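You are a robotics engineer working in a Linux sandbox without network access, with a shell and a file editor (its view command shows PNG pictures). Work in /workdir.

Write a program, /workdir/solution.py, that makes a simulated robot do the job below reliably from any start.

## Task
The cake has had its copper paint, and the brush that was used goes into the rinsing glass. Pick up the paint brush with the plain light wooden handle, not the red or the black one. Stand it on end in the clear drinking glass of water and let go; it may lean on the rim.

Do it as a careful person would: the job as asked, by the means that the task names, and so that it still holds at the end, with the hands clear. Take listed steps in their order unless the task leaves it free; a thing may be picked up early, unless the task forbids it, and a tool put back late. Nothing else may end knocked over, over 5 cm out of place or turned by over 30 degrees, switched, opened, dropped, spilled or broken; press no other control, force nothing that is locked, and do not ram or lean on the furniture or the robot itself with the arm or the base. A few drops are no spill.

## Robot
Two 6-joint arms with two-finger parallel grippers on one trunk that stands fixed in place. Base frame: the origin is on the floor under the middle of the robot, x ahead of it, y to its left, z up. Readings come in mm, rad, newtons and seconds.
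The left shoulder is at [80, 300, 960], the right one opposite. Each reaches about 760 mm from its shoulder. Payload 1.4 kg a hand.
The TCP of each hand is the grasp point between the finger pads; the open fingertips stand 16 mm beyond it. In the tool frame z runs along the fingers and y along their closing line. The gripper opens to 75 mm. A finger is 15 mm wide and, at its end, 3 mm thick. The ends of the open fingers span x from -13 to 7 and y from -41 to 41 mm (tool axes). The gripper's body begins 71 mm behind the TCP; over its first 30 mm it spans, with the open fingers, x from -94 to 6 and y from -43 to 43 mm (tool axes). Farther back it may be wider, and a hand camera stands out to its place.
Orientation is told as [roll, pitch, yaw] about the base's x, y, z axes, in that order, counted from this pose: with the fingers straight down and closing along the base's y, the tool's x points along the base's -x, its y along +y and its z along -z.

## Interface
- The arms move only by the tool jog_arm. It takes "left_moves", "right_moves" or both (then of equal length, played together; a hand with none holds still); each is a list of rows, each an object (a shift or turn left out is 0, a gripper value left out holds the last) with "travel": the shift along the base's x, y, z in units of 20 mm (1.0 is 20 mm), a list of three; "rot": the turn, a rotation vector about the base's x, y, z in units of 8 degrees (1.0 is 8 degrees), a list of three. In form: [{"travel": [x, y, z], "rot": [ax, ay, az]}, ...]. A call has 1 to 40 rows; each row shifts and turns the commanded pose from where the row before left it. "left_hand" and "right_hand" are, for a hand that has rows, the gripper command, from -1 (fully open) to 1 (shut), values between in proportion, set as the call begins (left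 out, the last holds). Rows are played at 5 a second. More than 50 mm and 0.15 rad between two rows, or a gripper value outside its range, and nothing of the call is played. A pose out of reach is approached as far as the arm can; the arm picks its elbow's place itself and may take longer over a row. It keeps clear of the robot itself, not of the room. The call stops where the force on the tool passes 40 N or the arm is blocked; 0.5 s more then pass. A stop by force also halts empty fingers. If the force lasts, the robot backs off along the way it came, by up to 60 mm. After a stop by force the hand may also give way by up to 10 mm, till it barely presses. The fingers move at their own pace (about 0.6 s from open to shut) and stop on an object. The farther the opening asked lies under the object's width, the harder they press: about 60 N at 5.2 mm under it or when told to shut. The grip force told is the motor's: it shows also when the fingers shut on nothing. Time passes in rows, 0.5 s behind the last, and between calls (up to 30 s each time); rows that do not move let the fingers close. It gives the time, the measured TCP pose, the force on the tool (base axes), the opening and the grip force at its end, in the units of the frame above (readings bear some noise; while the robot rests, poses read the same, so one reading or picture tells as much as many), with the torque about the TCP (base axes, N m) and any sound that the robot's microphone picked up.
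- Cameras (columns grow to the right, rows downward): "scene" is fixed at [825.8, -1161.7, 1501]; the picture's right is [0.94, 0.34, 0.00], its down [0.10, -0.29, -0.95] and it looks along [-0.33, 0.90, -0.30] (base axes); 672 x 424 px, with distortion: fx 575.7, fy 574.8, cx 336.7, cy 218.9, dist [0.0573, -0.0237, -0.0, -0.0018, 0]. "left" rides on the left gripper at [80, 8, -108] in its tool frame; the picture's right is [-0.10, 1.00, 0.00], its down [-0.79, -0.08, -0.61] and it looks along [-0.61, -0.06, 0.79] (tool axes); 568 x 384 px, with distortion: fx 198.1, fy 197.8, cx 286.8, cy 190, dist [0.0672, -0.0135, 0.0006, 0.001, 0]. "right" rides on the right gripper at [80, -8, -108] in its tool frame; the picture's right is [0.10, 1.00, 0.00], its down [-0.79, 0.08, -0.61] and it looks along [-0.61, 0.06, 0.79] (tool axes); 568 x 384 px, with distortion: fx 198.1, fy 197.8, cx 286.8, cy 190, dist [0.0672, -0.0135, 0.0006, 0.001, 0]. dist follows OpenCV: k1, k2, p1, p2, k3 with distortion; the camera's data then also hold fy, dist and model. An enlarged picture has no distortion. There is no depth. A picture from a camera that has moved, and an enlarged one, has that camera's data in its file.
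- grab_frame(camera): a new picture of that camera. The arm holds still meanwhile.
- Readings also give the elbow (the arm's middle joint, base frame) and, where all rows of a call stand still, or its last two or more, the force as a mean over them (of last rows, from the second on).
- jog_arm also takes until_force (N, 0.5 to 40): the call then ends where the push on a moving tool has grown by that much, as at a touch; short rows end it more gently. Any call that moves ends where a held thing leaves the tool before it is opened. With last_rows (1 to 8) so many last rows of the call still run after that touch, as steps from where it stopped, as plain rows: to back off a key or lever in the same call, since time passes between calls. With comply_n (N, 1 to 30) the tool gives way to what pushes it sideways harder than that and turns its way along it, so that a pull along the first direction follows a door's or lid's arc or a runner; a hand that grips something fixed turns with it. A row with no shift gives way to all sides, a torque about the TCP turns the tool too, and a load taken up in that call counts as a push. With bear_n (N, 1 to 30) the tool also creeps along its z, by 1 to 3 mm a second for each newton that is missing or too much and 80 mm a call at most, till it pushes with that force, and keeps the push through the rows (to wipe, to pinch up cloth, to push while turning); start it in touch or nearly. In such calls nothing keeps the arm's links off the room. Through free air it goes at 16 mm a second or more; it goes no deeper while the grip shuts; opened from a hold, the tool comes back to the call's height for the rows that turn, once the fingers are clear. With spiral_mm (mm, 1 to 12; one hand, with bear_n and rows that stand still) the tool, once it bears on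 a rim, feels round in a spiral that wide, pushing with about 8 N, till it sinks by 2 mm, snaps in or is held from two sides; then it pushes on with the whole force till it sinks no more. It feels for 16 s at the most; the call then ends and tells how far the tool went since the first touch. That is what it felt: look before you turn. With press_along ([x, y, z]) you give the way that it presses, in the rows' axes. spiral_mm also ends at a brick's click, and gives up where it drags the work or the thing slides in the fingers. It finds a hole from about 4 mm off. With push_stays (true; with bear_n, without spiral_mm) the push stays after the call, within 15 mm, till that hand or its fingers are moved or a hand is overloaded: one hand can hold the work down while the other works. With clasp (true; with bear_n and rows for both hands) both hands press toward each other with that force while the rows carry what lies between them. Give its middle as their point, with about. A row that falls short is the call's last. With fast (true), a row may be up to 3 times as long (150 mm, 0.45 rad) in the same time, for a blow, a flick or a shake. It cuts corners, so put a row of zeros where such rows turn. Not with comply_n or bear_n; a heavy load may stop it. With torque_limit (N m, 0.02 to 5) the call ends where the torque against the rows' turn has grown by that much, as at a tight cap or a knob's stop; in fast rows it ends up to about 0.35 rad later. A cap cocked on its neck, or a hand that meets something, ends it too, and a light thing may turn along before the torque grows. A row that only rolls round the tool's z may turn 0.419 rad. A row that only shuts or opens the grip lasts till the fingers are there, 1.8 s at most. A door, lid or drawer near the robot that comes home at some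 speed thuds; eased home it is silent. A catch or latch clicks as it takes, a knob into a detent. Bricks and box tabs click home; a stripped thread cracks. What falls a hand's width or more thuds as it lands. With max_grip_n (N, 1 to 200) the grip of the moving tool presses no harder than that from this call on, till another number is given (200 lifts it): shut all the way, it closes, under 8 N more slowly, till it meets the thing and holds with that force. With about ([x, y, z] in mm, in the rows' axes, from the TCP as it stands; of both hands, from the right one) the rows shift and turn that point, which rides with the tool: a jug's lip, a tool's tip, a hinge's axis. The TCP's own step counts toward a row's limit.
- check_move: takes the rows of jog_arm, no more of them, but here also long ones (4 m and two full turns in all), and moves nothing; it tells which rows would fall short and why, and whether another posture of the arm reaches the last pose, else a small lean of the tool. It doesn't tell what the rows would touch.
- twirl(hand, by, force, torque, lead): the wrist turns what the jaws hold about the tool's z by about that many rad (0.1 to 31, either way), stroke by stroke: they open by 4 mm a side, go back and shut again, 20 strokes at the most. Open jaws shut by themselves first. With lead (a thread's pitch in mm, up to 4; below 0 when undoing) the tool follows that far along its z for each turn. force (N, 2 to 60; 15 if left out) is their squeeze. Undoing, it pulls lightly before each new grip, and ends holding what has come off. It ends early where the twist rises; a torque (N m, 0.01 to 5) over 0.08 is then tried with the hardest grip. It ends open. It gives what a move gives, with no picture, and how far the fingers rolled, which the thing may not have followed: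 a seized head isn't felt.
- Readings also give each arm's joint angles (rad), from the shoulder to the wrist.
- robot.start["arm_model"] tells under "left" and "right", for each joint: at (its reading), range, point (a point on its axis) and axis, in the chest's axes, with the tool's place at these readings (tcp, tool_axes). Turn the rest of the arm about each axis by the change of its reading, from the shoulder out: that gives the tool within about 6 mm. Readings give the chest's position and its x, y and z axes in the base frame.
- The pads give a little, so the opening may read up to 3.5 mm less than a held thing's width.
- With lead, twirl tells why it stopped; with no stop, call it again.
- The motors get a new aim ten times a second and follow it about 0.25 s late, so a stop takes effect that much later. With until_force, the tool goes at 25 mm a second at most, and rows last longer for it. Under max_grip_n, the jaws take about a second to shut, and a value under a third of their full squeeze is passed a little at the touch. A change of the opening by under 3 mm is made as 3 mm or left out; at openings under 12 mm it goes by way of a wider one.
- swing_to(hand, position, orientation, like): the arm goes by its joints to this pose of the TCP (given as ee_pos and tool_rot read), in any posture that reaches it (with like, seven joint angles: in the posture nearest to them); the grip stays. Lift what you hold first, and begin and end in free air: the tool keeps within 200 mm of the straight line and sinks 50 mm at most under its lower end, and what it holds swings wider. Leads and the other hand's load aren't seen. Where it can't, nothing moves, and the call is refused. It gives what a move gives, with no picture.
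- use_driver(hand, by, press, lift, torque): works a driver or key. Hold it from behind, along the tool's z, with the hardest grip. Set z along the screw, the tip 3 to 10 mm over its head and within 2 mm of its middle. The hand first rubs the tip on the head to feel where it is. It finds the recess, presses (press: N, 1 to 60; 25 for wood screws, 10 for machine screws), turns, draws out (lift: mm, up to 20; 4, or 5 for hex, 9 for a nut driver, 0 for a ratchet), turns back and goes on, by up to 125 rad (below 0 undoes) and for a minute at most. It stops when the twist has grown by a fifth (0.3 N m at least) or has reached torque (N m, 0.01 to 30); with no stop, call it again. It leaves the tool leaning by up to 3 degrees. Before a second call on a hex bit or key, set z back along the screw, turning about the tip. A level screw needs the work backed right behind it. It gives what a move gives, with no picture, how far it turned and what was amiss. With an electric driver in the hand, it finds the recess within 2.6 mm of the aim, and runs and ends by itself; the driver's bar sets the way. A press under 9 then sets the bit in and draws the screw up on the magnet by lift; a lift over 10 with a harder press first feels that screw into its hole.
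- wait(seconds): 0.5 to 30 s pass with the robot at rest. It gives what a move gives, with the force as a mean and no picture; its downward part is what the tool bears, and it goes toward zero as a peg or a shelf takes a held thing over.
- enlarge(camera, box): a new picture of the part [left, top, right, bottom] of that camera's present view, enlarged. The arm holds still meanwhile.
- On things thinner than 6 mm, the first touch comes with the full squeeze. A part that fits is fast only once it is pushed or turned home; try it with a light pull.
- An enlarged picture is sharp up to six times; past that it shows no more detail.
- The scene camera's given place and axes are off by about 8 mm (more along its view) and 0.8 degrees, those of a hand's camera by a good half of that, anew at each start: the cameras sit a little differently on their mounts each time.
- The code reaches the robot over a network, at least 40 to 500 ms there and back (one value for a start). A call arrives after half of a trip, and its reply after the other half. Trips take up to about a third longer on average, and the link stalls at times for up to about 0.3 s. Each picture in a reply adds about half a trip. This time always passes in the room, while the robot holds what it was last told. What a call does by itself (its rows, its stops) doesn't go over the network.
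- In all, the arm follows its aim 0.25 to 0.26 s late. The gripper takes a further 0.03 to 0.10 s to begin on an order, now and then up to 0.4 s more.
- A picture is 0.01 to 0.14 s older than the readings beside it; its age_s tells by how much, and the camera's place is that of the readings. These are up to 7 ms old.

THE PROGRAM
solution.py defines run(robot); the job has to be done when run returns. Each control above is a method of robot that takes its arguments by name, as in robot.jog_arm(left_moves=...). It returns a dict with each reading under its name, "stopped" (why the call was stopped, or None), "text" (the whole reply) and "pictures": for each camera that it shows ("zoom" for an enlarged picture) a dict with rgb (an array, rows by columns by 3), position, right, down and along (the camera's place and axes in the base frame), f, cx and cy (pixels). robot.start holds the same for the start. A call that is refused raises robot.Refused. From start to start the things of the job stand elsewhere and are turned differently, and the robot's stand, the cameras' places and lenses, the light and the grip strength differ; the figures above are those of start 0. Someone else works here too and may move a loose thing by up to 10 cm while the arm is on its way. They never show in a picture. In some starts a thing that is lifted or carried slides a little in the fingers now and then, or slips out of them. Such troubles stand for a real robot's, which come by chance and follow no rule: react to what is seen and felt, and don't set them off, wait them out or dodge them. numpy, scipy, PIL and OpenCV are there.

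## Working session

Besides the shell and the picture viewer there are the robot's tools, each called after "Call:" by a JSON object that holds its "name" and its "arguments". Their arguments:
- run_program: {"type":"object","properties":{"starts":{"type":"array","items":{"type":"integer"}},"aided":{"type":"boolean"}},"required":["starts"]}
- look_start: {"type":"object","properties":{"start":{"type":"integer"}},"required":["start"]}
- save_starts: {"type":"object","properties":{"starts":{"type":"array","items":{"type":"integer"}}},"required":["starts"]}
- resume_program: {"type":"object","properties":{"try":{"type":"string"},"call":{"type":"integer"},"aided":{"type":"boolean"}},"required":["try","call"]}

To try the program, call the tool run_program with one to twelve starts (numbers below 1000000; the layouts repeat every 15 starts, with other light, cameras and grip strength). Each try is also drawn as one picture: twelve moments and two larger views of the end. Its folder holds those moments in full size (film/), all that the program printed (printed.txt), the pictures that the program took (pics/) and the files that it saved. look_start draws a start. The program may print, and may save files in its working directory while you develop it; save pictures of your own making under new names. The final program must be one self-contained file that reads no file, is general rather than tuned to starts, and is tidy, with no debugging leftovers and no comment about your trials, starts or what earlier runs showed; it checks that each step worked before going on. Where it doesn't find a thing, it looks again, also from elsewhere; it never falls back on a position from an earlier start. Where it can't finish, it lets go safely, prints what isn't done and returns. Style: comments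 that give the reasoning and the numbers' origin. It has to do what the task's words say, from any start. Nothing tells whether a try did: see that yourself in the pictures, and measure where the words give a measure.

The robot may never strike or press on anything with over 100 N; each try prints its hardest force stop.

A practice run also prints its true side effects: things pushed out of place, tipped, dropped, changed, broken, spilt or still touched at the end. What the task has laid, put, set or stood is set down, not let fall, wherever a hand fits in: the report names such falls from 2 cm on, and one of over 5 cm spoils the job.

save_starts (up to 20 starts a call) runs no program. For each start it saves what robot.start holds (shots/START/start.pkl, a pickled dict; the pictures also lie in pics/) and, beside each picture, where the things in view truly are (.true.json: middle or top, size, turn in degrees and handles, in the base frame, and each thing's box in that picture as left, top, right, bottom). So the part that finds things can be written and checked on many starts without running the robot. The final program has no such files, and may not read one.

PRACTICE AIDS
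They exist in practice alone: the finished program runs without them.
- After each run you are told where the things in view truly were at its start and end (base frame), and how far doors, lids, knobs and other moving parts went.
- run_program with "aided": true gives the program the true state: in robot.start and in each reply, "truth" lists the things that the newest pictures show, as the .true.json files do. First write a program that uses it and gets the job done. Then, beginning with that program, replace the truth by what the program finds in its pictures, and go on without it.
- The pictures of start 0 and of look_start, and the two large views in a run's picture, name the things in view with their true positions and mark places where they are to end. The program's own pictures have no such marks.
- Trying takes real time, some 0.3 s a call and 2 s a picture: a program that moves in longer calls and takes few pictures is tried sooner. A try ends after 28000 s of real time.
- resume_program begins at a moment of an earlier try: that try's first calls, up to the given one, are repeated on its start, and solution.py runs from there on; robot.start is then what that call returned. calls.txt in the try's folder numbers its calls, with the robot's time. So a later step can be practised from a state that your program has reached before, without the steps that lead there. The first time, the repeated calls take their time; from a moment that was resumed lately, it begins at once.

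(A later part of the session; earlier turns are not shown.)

Call:
{"name": "run_program", "arguments": {"starts": [404,405,406,407,408,409,410,411,412,413,415,416], "aided": false}}

```text
start 404: the program ran to its end; ended at 149 s after 96 calls; force stops 0; side effects: none; picture: runs/023_start404/film.png
truly, at the start (base frame, mm): wooden paint brush middle [463.0, -21.0, 918.0], turned 102.0 degrees; rinsing glass middle [709.0, -50.0, 960.0], turned -90.0 degrees; wooden paint brush bristles middle [445.0, 63.0, 918.0], turned to 0.3 degrees (shut 0.0, open 55.0); top tool cabinet drawer middle [552.0, 335.0, 779.0], slid to 0.0 (shut 0.0, open 475.0); pink icing comb middle [630.0, -400.0, 915.0], turned -90.0 degrees
truly, at the end (base frame, mm): wooden paint brush middle [680.0, -56.0, 1003.0], turned 16.0 degrees; rinsing glass middle [709.0, -50.0, 960.0], turned -90.0 degrees; pink icing comb middle [630.0, -400.0, 915.0], turned -90.0 degrees; top tool cabinet drawer middle [552.0, 335.0, 779.0], slid to 0.0 (shut 0.0, open 475.0)
truly, parts that move: wooden paint brush bristles turns from 0 (shut) to 55 (open) degrees: 0.3 at the start, -0.2 to 0.4 on the way, -0 at the end; top tool cabinet drawer slides from 0 (shut) to 475 (open) mm: 0 at the start, 0 to 0 on the way, 0 at the end; wide black brush bristles turns from 0 (shut) to 55 (open) degrees: 0.4 at the start, 0.4 to 0.4 on the way, 0.4 at the end; fine red brush bristles turns from 0 (shut) to 55 (open) degrees: 0.3 at the start, 0.3 to 0.3 on the way, 0.3 at the end; left base cupboard door turns from 0 (shut) to 108 (open) degrees: 0 at the start, 0 to 0 on the way, 0 at the end; turntable platter turns from 0 (shut) to 360 (open) degrees: 0 at the start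, 0 to 0 on the way, 0 at the end
Starting over: the brush isn't in the fingers
The wooden brush stands in the glass.

start 405: the program ran to its end; ended at 121 s after 109 calls; force stops 0; side effects: none; picture: runs/023_start405/film.png
truly, at the start (base frame, mm): wooden paint brush middle [406.0, -35.0, 918.0], turned -146.0 degrees; rinsing glass middle [620.0, -50.0, 960.0], turned -90.0 degrees; top tool cabinet drawer middle [552.0, 335.0, 779.0], slid to 0.0 (shut 0.0, open 475.0); wooden paint brush bristles middle [335.0, -83.0, 918.0], turned to 0.3 degrees (shut 0.0, open 55.0); wide black brush middle [674.0, 189.0, 919.0], turned -86.0 degrees; pink icing comb middle [630.0, -400.0, 915.0], turned -90.0 degrees; fine red brush middle [716.0, 198.0, 917.0], turned -93.0 degrees; wide black brush bristles middle [680.0, 99.0, 920.0], turned to 0.4 degrees (shut 0.0, open 55.0)
truly, at the end (base frame, mm): wooden paint brush middle [646.0, -38.0, 1002.0], turned -153.0 degrees; rinsing glass middle [620.0, -50.0, 960.0], turned -90.0 degrees; pink icing comb middle [630.0, -400.0, 915.0], turned -90.0 degrees; wide black brush middle [674.0, 189.0, 919.0], turned -86.0 degrees; top tool cabinet drawer middle [552.0, 335.0, 779.0], slid to 0.0 (shut 0.0, open 475.0); wide black brush bristles middle [680.0, 99.0, 920.0], turned to 0.4 degrees (shut 0.0, open 55.0); fine red brush middle [716.0, 198.0, 917.0], turned -93.0 degrees
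truly, parts that move: top tool cabinet drawer slides from 0 (shut) to 475 (open) mm: 0 at the start, 0 to 0 on the way, 0 at the end; wooden paint brush bristles turns from 0 (shut) to 55 (open) degrees: 0.3 at the start, -8 to 0.4 on the way, 0 at the end; wide black brush bristles turns from 0 (shut) to 55 (open) degrees: 0.4 at the start, 0.4 to 0.4 on the way, 0.4 at the end; left base cupboard door turns from 0 (shut) to 108 (open) degrees: 0 at the start, 0 to 0 on the way, 0 at the end; turntable platter turns from 0 (shut) to 360 (open) degrees: 0 at the start, 0 to 0 on the way, 0 at the end; fine red brush bristles turns from 0 (shut) to 55 (open) degrees: 0.3 at the start, 0.3 to 0.3 on the way, 0.3 at the end
Starting over: the brush isn't under the hand
Starting over: stopped in row 6 (right hand): the held thing left the tool; the commanded pose is now the measured one
The wooden brush stands in the glass.

start 406: the program ran to its end; ended at 65 s after 63 calls; force stops 0; side effects: none; picture: runs/023_start406/film.png
truly, at the start (base frame, mm): wooden paint brush middle [508.0, -132.0, 918.0], turned 114.0 degrees; rinsing glass middle [610.0, -134.0, 960.0], turned -90.0 degrees; wooden paint brush bristles middle [473.0, -54.0, 918.0], turned to 0.3 degrees (shut 0.0, open 55.0); top tool cabinet drawer middle [602.0, 335.0, 779.0], slid to 0.0 (shut 0.0, open 475.0); pink icing comb middle [680.0, -400.0, 915.0], turned -90.0 degrees; second tool cabinet drawer middle [602.0, 335.0, 635.0], slid to 0.0 (shut 0.0, open 475.0); left base cupboard door middle [404.0, -192.0, 510.0], turned to 0.0 degrees (shut 0.0, open 108.0); wide black brush middle [664.0, 105.0, 919.0], turned -86.0 degrees; small paint bowl middle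 [728.0, -204.0, 937.0], turned -90.0 degrees; fine red brush middle [706.0, 114.0, 917.0], turned -93.0 degrees
truly, at the end (base frame, mm): wooden paint brush middle [638.0, -128.0, 1002.0], turned -164.0 degrees; rinsing glass middle [610.0, -134.0, 960.0], turned -90.0 degrees; pink icing comb middle [680.0, -400.0, 915.0], turned -90.0 degrees; wide black brush middle [664.0, 105.0, 919.0], turned -86.0 degrees; top tool cabinet drawer middle [602.0, 335.0, 779.0], slid to 0.0 (shut 0.0, open 475.0); small paint bowl middle [728.0, -204.0, 937.0], turned -90.0 degrees
truly, parts that move: wooden paint brush bristles turns from 0 (shut) to 55 (open) degrees: 0.3 at the start, -8.6 to 0.5 on the way, -0.1 at the end; top tool cabinet drawer slides from 0 (shut) to 475 (open) mm: 0 at the start, 0 to 0 on the way, 0 at the end; second tool cabinet drawer slides from 0 (shut) to 475 (open) mm: 0 at the start, 0 to 0 on the way, 0 at the end; left base cupboard door turns from 0 (shut) to 108 (open) degrees: 0 at the start, 0 to 0 on the way, 0 at the end; wide black brush bristles turns from 0 (shut) to 55 (open) degrees: 0.4 at the start, 0.4 to 0.4 on the way, 0.4 at the end; turntable platter turns from 0 (shut) to 360 (open) degrees: 0 at the start, 0 to 0 on the way, 0 at the end; fine red brush bristles turns from 0 (shut) to 55 (open) degrees: 0.3 at the start, 0.3 to 0.3 on the way, 0.3 at the end
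The wooden brush stands in the glass.

start 407: the program ran to its end; ended at 73 s after 63 calls; force stops 0; side effects: none; picture: runs/023_start407/film.png
truly, at the start (base frame, mm): wooden paint brush middle [396.0, -237.0, 918.0], turned 105.0 degrees; rinsing glass middle [560.0, -170.0, 960.0], turned -90.0 degrees; top tool cabinet drawer middle [552.0, 335.0, 779.0], slid to 0.0 (shut 0.0, open 475.0); wooden paint brush bristles middle [373.0, -155.0, 918.0], turned to 0.3 degrees (shut 0.0, open 55.0); wide black brush middle [614.0, 69.0, 919.0], turned -86.0 degrees; pink icing comb middle [630.0, -400.0, 915.0], turned -90.0 degrees; fine red brush middle [656.0, 78.0, 917.0], turned -93.0 degrees
truly, at the end (base frame, mm): wooden paint brush middle [589.0, -164.0, 1002.0], turned -172.0 degrees; rinsing glass middle [560.0, -170.0, 960.0], turned -90.0 degrees; pink icing comb middle [630.0, -400.0, 915.0], turned -90.0 degrees; small paint bowl middle [678.0, -240.0, 937.0], turned -90.0 degrees; top tool cabinet drawer middle [552.0, 335.0, 779.0], slid to 0.0 (shut 0.0, open 475.0); wide black brush middle [614.0, 69.0, 919.0], turned -86.0 degrees; fine red brush middle [656.0, 78.0, 917.0], turned -93.0 degrees; wide black brush bristles middle [620.0, -21.0, 920.0], turned to 0.4 degrees (shut 0.0, open 55.0)
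truly, parts that move: top tool cabinet drawer slides from 0 (shut) to 475 (open) mm: 0 at the start, 0 to 0 on the way, 0 at the end; wooden paint brush bristles turns from 0 (shut) to 55 (open) degrees: 0.3 at the start, -9 to 0.4 on the way, -0 at the end; wide black brush bristles turns from 0 (shut) to 55 (open) degrees: 0.4 at the start, 0.4 to 0.4 on the way, 0.4 at the end; turntable platter turns from 0 (shut) to 360 (open) degrees: 0 at the start, 0 to 0 on the way, 0 at the end; left base cupboard door turns from 0 (shut) to 108 (open) degrees: 0 at the start, 0 to 0 on the way, 0 at the end; fine red brush bristles turns from 0 (shut) to 55 (open) degrees: 0.3 at the start, 0.3 to 0.3 on the way, 0.3 at the end
The wooden brush stands in the glass.

start 408: the program ran to its end; ended at 67 s after 63 calls; force stops 0; side effects: none; picture: runs/023_start408/film.png
truly, at the start (base frame, mm): wooden paint brush middle [428.0, -11.0, 918.0], turned -124.0 degrees; rinsing glass middle [610.0, -110.0, 960.0], turned -90.0 degrees; wooden paint brush bristles middle [380.0, -82.0, 918.0], turned to 0.3 degrees (shut 0.0, open 55.0); top tool cabinet drawer middle [602.0, 335.0, 779.0], slid to 0.0 (shut 0.0, open 475.0); pink icing comb middle [680.0, -400.0, 915.0], turned -90.0 degrees; second tool cabinet drawer middle [602.0, 335.0, 635.0], slid to 0.0 (shut 0.0, open 475.0); wide black brush middle [664.0, 129.0, 919.0], turned -86.0 degrees; left base cupboard door middle [404.0, -192.0, 510.0], turned to 0.0 degrees (shut 0.0, open 108.0); fine red brush middle [706.0, 138.0, 917.0], turned -93.0 degrees; small paint bowl middle [728.0, -180.0, 937.0], turned -90.0 degrees; wide black brush bristles middle [670.0, 39.0, 920.0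], turned to 0.4 degrees (shut 0.0, open 55.0)
truly, at the end (base frame, mm): wooden paint brush middle [639.0, -107.0, 1003.0], turned -167.0 degrees; rinsing glass middle [610.0, -110.0, 960.0], turned -90.0 degrees; wide black brush middle [664.0, 129.0, 919.0], turned -86.0 degrees; pink icing comb middle [680.0, -400.0, 915.0], turned -90.0 degrees; top tool cabinet drawer middle [602.0, 335.0, 779.0], slid to 0.0 (shut 0.0, open 475.0); fine red brush middle [706.0, 138.0, 917.0], turned -93.0 degrees
truly, parts that move: wooden paint brush bristles turns from 0 (shut) to 55 (open) degrees: 0.3 at the start, -3.6 to 0.4 on the way, -0.1 at the end; top tool cabinet drawer slides from 0 (shut) to 475 (open) mm: 0 at the start, 0 to 0 on the way, 0 at the end; second tool cabinet drawer slides from 0 (shut) to 475 (open) mm: 0 at the start, 0 to 0 on the way, 0 at the end; left base cupboard door turns from 0 (shut) to 108 (open) degrees: 0 at the start, 0 to 0 on the way, 0 at the end; wide black brush bristles turns from 0 (shut) to 55 (open) degrees: 0.4 at the start, 0.4 to 0.4 on the way, 0.4 at the end; fine red brush bristles turns from 0 (shut) to 55 (open) degrees: 0.3 at the start, 0.3 to 0.3 on the way, 0.3 at the end; turntable platter turns from 0 (shut) to 360 (open) degrees: 0 at the start, 0 to 0 on the way, 0 at the end
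The wooden brush stands in the glass.

start 409: the program ran to its end; ended at 105 s after 78 calls; force stops 0; side effects: none; picture: runs/023_start409/film.png
truly, at the start (base frame, mm): wooden paint brush middle [439.0, -31.0, 918.0], turned -134.0 degrees; rinsing glass middle [560.0, -190.0, 960.0], turned -90.0 degrees; top tool cabinet drawer middle [552.0, 285.0, 779.0], slid to 0.0 (shut 0.0, open 475.0); pink icing comb middle [630.0, -450.0, 915.0], turned -90.0 degrees; wooden paint brush bristles middle [380.0, -93.0, 918.0], turned to 0.3 degrees (shut 0.0, open 55.0); wide black brush middle [614.0, 49.0, 919.0], turned -86.0 degrees; fine red brush middle [656.0, 58.0, 917.0], turned -93.0 degrees
truly, at the end (base frame, mm): wooden paint brush middle [588.0, -184.0, 1002.0], turned -167.0 degrees; rinsing glass middle [560.0, -190.0, 960.0], turned -90.0 degrees; small paint bowl middle [678.0, -260.0, 937.0], turned -90.0 degrees; pink icing comb middle [630.0, -450.0, 915.0], turned -90.0 degrees; top tool cabinet drawer middle [552.0, 285.0, 779.0], slid to 0.0 (shut 0.0, open 475.0); wide black brush middle [614.0, 49.0, 919.0], turned -86.0 degrees; wide black brush bristles middle [620.0, -41.0, 920.0], turned to 0.4 degrees (shut 0.0, open 55.0); fine red brush middle [656.0, 58.0, 917.0], turned -93.0 degrees
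truly, parts that move: top tool cabinet drawer slides from 0 (shut) to 475 (open) mm: 0 at the start, 0 to 0 on the way, 0 at the end; wooden paint brush bristles turns from 0 (shut) to 55 (open) degrees: 0.3 at the start, -8.5 to 0.5 on the way, 0.1 at the end; wide black brush bristles turns from 0 (shut) to 55 (open) degrees: 0.4 at the start, 0.4 to 0.4 on the way, 0.4 at the end; fine red brush bristles turns from 0 (shut) to 55 (open) degrees: 0.3 at the start, 0.3 to 0.3 on the way, 0.3 at the end; turntable platter turns from 0 (shut) to 360 (open) degrees: 0 at the start, 0 to 0 on the way, 0 at the end
Starting over: the brush isn't under the hand
The wooden brush stands in the glass.

start 410: the program ran to its end; ended at 65 s after 62 calls; force stops 0; side effects: none; picture: runs/023_start410/film.png
truly, at the start (base frame, mm): wooden paint brush middle [395.0, -45.0, 918.0], turned -152.0 degrees; rinsing glass middle [560.0, -89.0, 960.0], turned -90.0 degrees; top tool cabinet drawer middle [552.0, 335.0, 779.0], slid to 0.0 (shut 0.0, open 475.0); wide black brush middle [614.0, 150.0, 919.0], turned -86.0 degrees; fine red brush middle [656.0, 159.0, 917.0], turned -93.0 degrees; wooden paint brush bristles middle [319.0, -86.0, 918.0], turned to 0.3 degrees (shut 0.0, open 55.0); pink icing comb middle [630.0, -400.0, 915.0], turned -90.0 degrees; wide black brush bristles middle [620.0, 60.0, 920.0], turned to 0.4 degrees (shut 0.0, open 55.0)
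truly, at the end (base frame, mm): wooden paint brush middle [584.0, -104.0, 1002.0], turned 150.0 degrees; rinsing glass middle [560.0, -89.0, 960.0], turned -90.0 degrees; pink icing comb middle [630.0, -400.0, 915.0], turned -90.0 degrees; wide black brush middle [614.0, 150.0, 919.0], turned -86.0 degrees; fine red brush middle [656.0, 159.0, 917.0], turned -93.0 degrees; small paint bowl middle [678.0, -160.0, 937.0], turned -90.0 degrees; top tool cabinet drawer middle [552.0, 335.0, 779.0], slid to 0.0 (shut 0.0, open 475.0); wide black brush bristles middle [620.0, 60.0, 920.0], turned to 0.4 degrees (shut 0.0, open 55.0)
truly, parts that move: top tool cabinet drawer slides from 0 (shut) to 475 (open) mm: 0 at the start, 0 to 0 on the way, 0 at the end; wooden paint brush bristles turns from 0 (shut) to 55 (open) degrees: 0.3 at the start, -4.7 to 0.4 on the way, -0 at the end; wide black brush bristles turns from 0 (shut) to 55 (open) degrees: 0.4 at the start, 0.4 to 0.4 on the way, 0.4 at the end; fine red brush bristles turns from 0 (shut) to 55 (open) degrees: 0.3 at the start, 0.3 to 0.3 on the way, 0.3 at the end; turntable platter turns from 0 (shut) to 360 (open) degrees: 0 at the start, 0 to 0 on the way, 0 at the end
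The wooden brush stands in the glass.

start 411: the program ran to its end; ended at 75 s after 61 calls; force stops 0; side effects: none; picture: runs/023_start411/film.png
truly, at the start (base frame, mm): wooden paint brush middle [395.0, -126.0, 918.0], turned 65.0 degrees; rinsing glass middle [560.0, -123.0, 960.0], turned -90.0 degrees; top tool cabinet drawer middle [552.0, 385.0, 779.0], slid to 0.0 (shut 0.0, open 475.0); wide black brush middle [614.0, 116.0, 919.0], turned -86.0 degrees; wooden paint brush bristles middle [432.0, -49.0, 918.0], turned to 0.3 degrees (shut 0.0, open 55.0); fine red brush middle [656.0, 125.0, 917.0], turned -93.0 degrees; pink icing comb middle [630.0, -350.0, 915.0], turned -90.0 degrees; wide black brush bristles middle [620.0, 26.0, 920.0], turned to 0.4 degrees (shut 0.0, open 55.0)
truly, at the end (base frame, mm): wooden paint brush middle [562.0, -152.0, 1002.0], turned 99.0 degrees; rinsing glass middle [560.0, -123.0, 960.0], turned -90.0 degrees; pink icing comb middle [630.0, -350.0, 915.0], turned -90.0 degrees; wide black brush middle [614.0, 116.0, 919.0], turned -86.0 degrees; small paint bowl middle [678.0, -194.0, 937.0], turned -90.0 degrees; fine red brush middle [656.0, 125.0, 917.0], turned -93.0 degrees; top tool cabinet drawer middle [552.0, 385.0, 779.0], slid to 0.0 (shut 0.0, open 475.0); wide black brush bristles middle [620.0, 26.0, 920.0], turned to 0.4 degrees (shut 0.0, open 55.0)
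truly, parts that move: top tool cabinet drawer slides from 0 (shut) to 475 (open) mm: 0 at the start, 0 to 0 on the way, 0 at the end; wooden paint brush bristles turns from 0 (shut) to 55 (open) degrees: 0.3 at the start, -5.1 to 0.4 on the way, 0 at the end; wide black brush bristles turns from 0 (shut) to 55 (open) degrees: 0.4 at the start, 0.4 to 0.4 on the way, 0.4 at the end; left base cupboard door turns from 0 (shut) to 108 (open) degrees: 0 at the start, 0 to 0 on the way, 0 at the end; fine red brush bristles turns from 0 (shut) to 55 (open) degrees: 0.3 at the start, 0.3 to 0.3 on the way, 0.3 at the end; turntable platter turns from 0 (shut) to 360 (open) degrees: 0 at the start, 0 to 0 on the way, 0 at the end
The wooden brush stands in the glass.

start 412: the program ran to its end; ended at 105 s after 80 calls; force stops 0; side effects: none; picture: runs/023_start412/film.png
truly, at the start (base frame, mm): wooden paint brush middle [431.0, 20.0, 918.0], turned -32.0 degrees; rinsing glass middle [610.0, 81.0, 960.0], turned -90.0 degrees; top tool cabinet drawer middle [602.0, 335.0, 779.0], slid to 0.0 (shut 0.0, open 475.0); wooden paint brush bristles middle [503.0, -26.0, 918.0], turned to 0.3 degrees (shut 0.0, open 55.0); wide black brush middle [664.0, 320.0, 919.0], turned -86.0 degrees; wide black brush bristles middle [670.0, 230.0, 920.0], turned to 0.4 degrees (shut 0.0, open 55.0); pink icing comb middle [680.0, -400.0, 915.0], turned -90.0 degrees; second tool cabinet drawer middle [602.0, 335.0, 635.0], slid to 0.0 (shut 0.0, open 475.0); fine red brush middle [706.0, 329.0, 917.0], turned -93.0 degrees; left base cupboard door middle [404.0, -192.0, 510.0], turned to 0.0 degrees (shut 0.0, open 108.0)
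truly, at the end (base frame, mm): wooden paint brush middle [600.0, 53.0, 1003.0], turned 80.0 degrees; rinsing glass middle [610.0, 81.0, 960.0], turned -90.0 degrees; wide black brush middle [664.0, 320.0, 919.0], turned -86.0 degrees; wide black brush bristles middle [670.0, 230.0, 920.0], turned to 0.4 degrees (shut 0.0, open 55.0); pink icing comb middle [680.0, -400.0, 915.0], turned -90.0 degrees; fine red brush middle [706.0, 329.0, 917.0], turned -93.0 degrees
truly, parts that move: top tool cabinet drawer slides from 0 (shut) to 475 (open) mm: 0 at the start, 0 to 0 on the way, 0 at the end; wooden paint brush bristles turns from 0 (shut) to 55 (open) degrees: 0.3 at the start, -0.2 to 0.4 on the way, -0.2 at the end; wide black brush bristles turns from 0 (shut) to 55 (open) degrees: 0.4 at the start, 0.4 to 0.4 on the way, 0.4 at the end; second tool cabinet drawer slides from 0 (shut) to 475 (open) mm: 0 at the start, 0 to 0 on the way, 0 at the end; left base cupboard door turns from 0 (shut) to 108 (open) degrees: 0 at the start, 0 to 0 on the way, 0 at the end; fine red brush bristles turns from 0 (shut) to 55 (open) degrees: 0.3 at the start, 0.3 to 0.3 on the way, 0.3 at the end; turntable platter turns from 0 (shut) to 360 (open) degrees: 0 at the start, 0 to 0 on the way, 0 at the end
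Starting over: the brush has been moved
The wooden brush stands in the glass.

start 413: the program ran to its end; ended at 82 s after 79 calls; force stops 0; side effects: none; picture: runs/023_start413/film.png
truly, at the start (base frame, mm): wooden paint brush middle [427.0, 147.0, 918.0], turned -104.0 degrees; rinsing glass middle [560.0, 33.0, 960.0], turned -90.0 degrees; wooden paint brush bristles middle [407.0, 63.0, 918.0], turned to 0.3 degrees (shut 0.0, open 55.0); wide black brush middle [614.0, 272.0, 919.0], turned -86.0 degrees; wide black brush bristles middle [620.0, 182.0, 920.0], turned to 0.4 degrees (shut 0.0, open 55.0); top tool cabinet drawer middle [552.0, 385.0, 779.0], slid to 0.0 (shut 0.0, open 475.0); fine red brush middle [656.0, 281.0, 917.0], turned -93.0 degrees; pink icing comb middle [630.0, -350.0, 915.0], turned -90.0 degrees
truly, at the end (base frame, mm): wooden paint brush middle [587.0, 24.0, 1002.0], turned 156.0 degrees; rinsing glass middle [560.0, 33.0, 960.0], turned -90.0 degrees; wide black brush middle [614.0, 272.0, 919.0], turned -86.0 degrees; pink icing comb middle [630.0, -350.0, 915.0], turned -90.0 degrees; wide black brush bristles middle [620.0, 182.0, 920.0], turned to 0.4 degrees (shut 0.0, open 55.0); fine red brush middle [656.0, 281.0, 917.0], turned -93.0 degrees; fine red brush bristles middle [652.0, 199.0, 917.0], turned to 0.3 degrees (shut 0.0, open 55.0); top tool cabinet drawer middle [552.0, 385.0, 779.0], slid to 0.0 (shut 0.0, open 475.0)
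truly, parts that move: wooden paint brush bristles turns from 0 (shut) to 55 (open) degrees: 0.3 at the start, 0.1 to 0.4 on the way, 0.1 at the end; wide black brush bristles turns from 0 (shut) to 55 (open) degrees: 0.4 at the start, 0.4 to 0.4 on the way, 0.4 at the end; top tool cabinet drawer slides from 0 (shut) to 475 (open) mm: 0 at the start, 0 to 0 on the way, 0 at the end; fine red brush bristles turns from 0 (shut) to 55 (open) degrees: 0.3 at the start, 0.3 to 0.3 on the way, 0.3 at the end; second tool cabinet drawer slides from 0 (shut) to 475 (open) mm: 0 at the start, 0 to 0 on the way, 0 at the end; turntable platter turns from 0 (shut) to 360 (open) degrees: 0 at the start, 0 to 0 on the way, 0 at the end
Starting over: the brush has been moved
The wooden brush stands in the glass.

start 415: the program ran to its end; ended at 157 s after 99 calls; force stops 0; side effects: none; picture: runs/023_start415/film.png
truly, at the start (base frame, mm): wooden paint brush middle [433.0, 154.0, 918.0], turned 5.0 degrees; rinsing glass middle [610.0, 162.0, 960.0], turned -90.0 degrees; wooden paint brush bristles middle [518.0, 162.0, 918.0], turned to 0.3 degrees (shut 0.0, open 55.0); top tool cabinet drawer middle [602.0, 385.0, 779.0], slid to 0.0 (shut 0.0, open 475.0); wide black brush middle [664.0, 401.0, 919.0], turned -86.0 degrees; pink icing comb middle [680.0, -350.0, 915.0], turned -90.0 degrees; second tool cabinet drawer middle [602.0, 385.0, 635.0], slid to 0.0 (shut 0.0, open 475.0); fine red brush middle [706.0, 410.0, 917.0], turned -93.0 degrees; left base cupboard door middle [404.0, -142.0, 510.0], turned to 0.0 degrees (shut 0.0, open 108.0)
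truly, at the end (base frame, mm): wooden paint brush middle [636.0, 175.0, 1003.0], turned -159.0 degrees; rinsing glass middle [610.0, 162.0, 960.0], turned -90.0 degrees; wide black brush bristles middle [670.0, 311.0, 920.0], turned to 0.4 degrees (shut 0.0, open 55.0); wide black brush middle [664.0, 401.0, 919.0], turned -86.0 degrees; pink icing comb middle [680.0, -350.0, 915.0], turned -90.0 degrees; fine red brush bristles middle [702.0, 328.0, 917.0], turned to 0.3 degrees (shut 0.0, open 55.0); fine red brush middle [706.0, 410.0, 917.0], turned -93.0 degrees
truly, parts that move: wooden paint brush bristles turns from 0 (shut) to 55 (open) degrees: 0.3 at the start, -3.8 to 0.5 on the way, 0.2 at the end; top tool cabinet drawer slides from 0 (shut) to 475 (open) mm: 0 at the start, 0 to 0 on the way, 0 at the end; second tool cabinet drawer slides from 0 (shut) to 475 (open) mm: 0 at the start, 0 to 0 on the way, 0 at the end; left base cupboard door turns from 0 (shut) to 108 (open) degrees: 0 at the start, 0 to 0 on the way, 0 at the end; wide black brush bristles turns from 0 (shut) to 55 (open) degrees: 0.4 at the start, 0.4 to 0.4 on the way, 0.4 at the end; fine red brush bristles turns from 0 (shut) to 55 (open) degrees: 0.3 at the start, 0.3 to 0.3 on the way, 0.3 at the end; turntable platter turns from 0 (shut) to 360 (open) degrees: 0 at the start, 0 to 0 on the way, 0 at the end
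The wooden brush stands in the glass.

start 416: the program ran to its end; ended at 127 s after 118 calls; force stops 0; side effects: none; picture: runs/023_start416/film.png
truly, at the start (base frame, mm): wooden paint brush middle [488.0, 211.0, 918.0], turned -24.0 degrees; rinsing glass middle [560.0, 30.0, 960.0], turned -90.0 degrees; wide black brush middle [614.0, 269.0, 919.0], turned -86.0 degrees; wide black brush bristles middle [620.0, 179.0, 920.0], turned to 0.4 degrees (shut 0.0, open 55.0); top tool cabinet drawer middle [552.0, 385.0, 779.0], slid to 0.0 (shut 0.0, open 475.0); fine red brush middle [656.0, 278.0, 917.0], turned -93.0 degrees; pink icing comb middle [630.0, -350.0, 915.0], turned -90.0 degrees
truly, at the end (base frame, mm): wooden paint brush middle [547.0, 56.0, 1002.0], turned -72.0 degrees; rinsing glass middle [560.0, 30.0, 960.0], turned -90.0 degrees; wide black brush middle [614.0, 269.0, 919.0], turned -86.0 degrees; pink icing comb middle [630.0, -350.0, 915.0], turned -90.0 degrees; wide black brush bristles middle [620.0, 179.0, 920.0], turned to 0.4 degrees (shut 0.0, open 55.0); fine red brush middle [656.0, 278.0, 917.0], turned -93.0 degrees; fine red brush bristles middle [652.0, 196.0, 917.0], turned to 0.3 degrees (shut 0.0, open 55.0); top tool cabinet drawer middle [552.0, 385.0, 779.0], slid to 0.0 (shut 0.0, open 475.0)
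truly, parts that move: wide black brush bristles turns from 0 (shut) to 55 (open) degrees: 0.4 at the start, 0.4 to 0.4 on the way, 0.4 at the end; top tool cabinet drawer slides from 0 (shut) to 475 (open) mm: 0 at the start, 0 to 0 on the way, 0 at the end; fine red brush bristles turns from 0 (shut) to 55 (open) degrees: 0.3 at the start, 0.3 to 0.3 on the way, 0.3 at the end; wooden paint brush bristles turns from 0 (shut) to 55 (open) degrees: 0.3 at the start, -2.6 to 0.5 on the way, 0 at the end; second tool cabinet drawer slides from 0 (shut) to 475 (open) mm: 0 at the start, 0 to 0 on the way, 0 at the end; turntable platter turns from 0 (shut) to 360 (open) degrees: 0 at the start, 0 to 0 on the way, 0 at the end
Starting over: the brush has been moved
The wooden brush stands in the glass.
```

```bash
cd /workdir && cp solution.py final_023.py && awk 'NR<46{printf "%s:%s:%s ", $1,$2,substr($4,1,1)}' runs/023_start404/calls.txt; echo; ls runs/023_start404/film runs/023_start404/pics/*.png | sed 's/.*\///;s/.png//' | tr '\n' ' '; python3 -c "
import cv2
im=cv2.imread('runs/023_start404/film.png'); cv2.imwrite('pics/a.png',im)"
```

```text
1:3.0:j 2:6.2:j 3:6.7:g 4:7.7:e 5:8.7:e 6:9.5:e 7:10.3:e 8:11.1:g 9:11.9:e 10:13.0:e 11:13.8:g 12:14.5:e 13:15.5:e 14:16.5:e 15:22.5:j 16:23.0:g 17:25.5:j 18:26.0:g 19:28.1:j 20:29.4:j 21:30.8:j 22:32.2:j 23:33.5:j 24:34.9:j 25:36.9:j 26:38.4:j 27:40.4:j 28:41.6:j 29:43.6:j 30:45.4:j 31:47.8:j 32:53.0:j 33:53.4:g 34:54.2:e 35:55.1:e 36:55.9:e 37:56.8:g 38:57.5:e 39:58.5:e 40:59.2:g 41:60.0:e 42:60.9:e 43:61.8:e 44:68.1:j 45:68.5:g 
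000_left 000_right 000_scene 004_scene 005_zoom 006_zoom 007_zoom 008_zoom 009_right 010_zoom 012_zoom 013_left 014_zoom 015_zoom 016_zoom 019_right 021_right 041_scene 042_zoom 043_zoom 044_zoom 045_right 046_zoom 047_zoom 049_left 050_zoom 051_zoom 052_zoom 055_right 057_right 076_scene 077_zoom 078_zoom 081_left 082_zoom 083_zoom 087_scene 088_zoom 089_zoom 090_left 091_zoom 092_zoom 096_scene 097_zoom 098_zoom 099_left 100_zoom 101_zoom 110_scene 111_zoom 112_zoom 113_left 114_zoom 115_zoom  film: 00_0s 01_12s 02_28s 03_48s 04_53s 05_73s 06_85s 07_99s 08_113s 09_122s 10_141s 11_149s 
```

View /workdir/runs/023_start404/film.png

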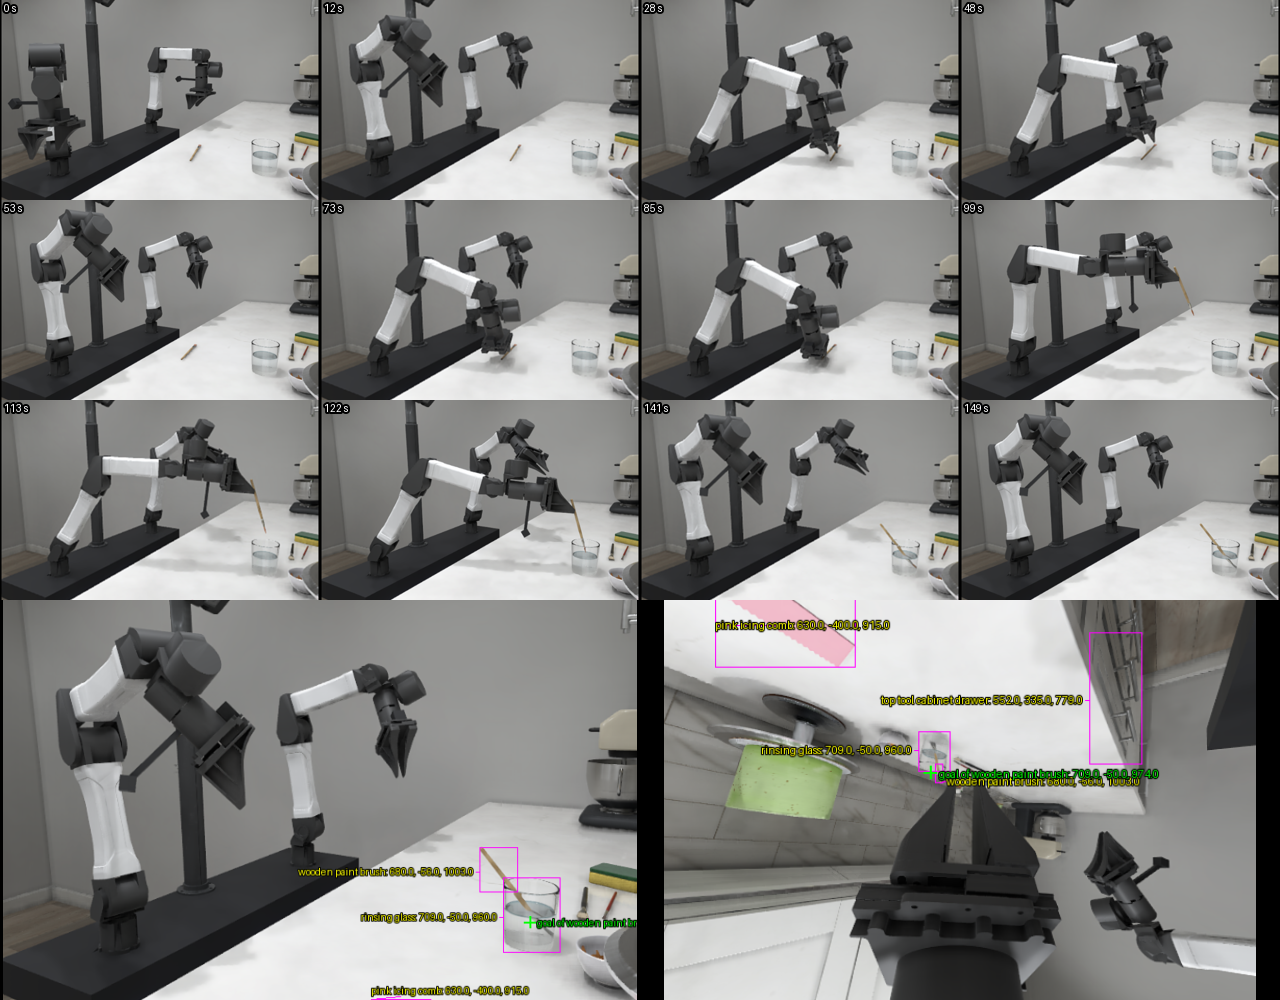

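```bash
cd /workdir && md5sum solution.py final_023.py && python3 -m py_compile solution.py && wc -l solution.py && sed -n 1,40p solution.py && grep -nE "open\(|pickle|truth|np\.load|imread|imwrite" solution.py
```

```text
811d7bbc989acc63da218946b011cca9  solution.py
811d7bbc989acc63da218946b011cca9  final_023.py
1220 solution.py
"""Stand the wooden-handled paint brush in the rinsing glass, bristles down.

1. All three cameras look for the glass (a thin dark rim over a disc of water) and for the
   brush (a line of copper bristles, bare ferrule and light wood; red and black don't count).
2. One hand takes the brush near the handle's end. Where it lies so that no grip could then
   stand it up, it is first laid down again the right way round.
3. The arms and cameras are off by more than the glass allows, but a camera's error shifts
   glass and brush alike. So the free hand and the scene camera watch both together, and the
   tip is steered by that, stage by stage, down to the glass's floor.
4. The hand lets go and draws back, and two cameras must see the brush standing.

A step that fails raises Setback: the hands are freed and the job starts over with a new look.
Lengths are in mm, in the base frame; angles are in degrees unless marked rad.
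"""

from collections import namedtuple
from itertools import product

import cv2
import numpy as np
from scipy.ndimage import uniform_filter1d
from scipy.optimize import least_squares
from scipy.spatial.transform import Rotation as Rot

# Sizes of the things, as measured on them. Where they stand is found in the pictures.
COUNTER = 914.0          # a standard 36 inch worktop; the fingertips feel for it before a grip
GLASS_R = 40.0           # the tumbler's outer radius at the rim
RIM = COUNTER + 92.0     # the tumbler's height
LIP_R = 39.3             # the middle of the dark line that the rim makes
WATER, WATER_R = COUNTER + 52.5, 35.0   # the water's surface
GLASS_FLOOR = COUNTER + 10.0            # on top of its thick bottom
BRUSH_R = 4.0            # of the handle
BRUSH_LEN = 172.0        # bristle tip to the end of the handle
BRISTLE_END, COLLAR = 20.0, 47.0   # from the tip to the two ends of the ferrule
LYING = COUNTER + BRUSH_R          # height of a lying brush's axis

UP = np.array([0.0, 0.0, 1.0])
FINGERS_DOWN = np.diag([-1.0, 1.0, -1.0])   # tool axes at roll = pitch = yaw = 0
```

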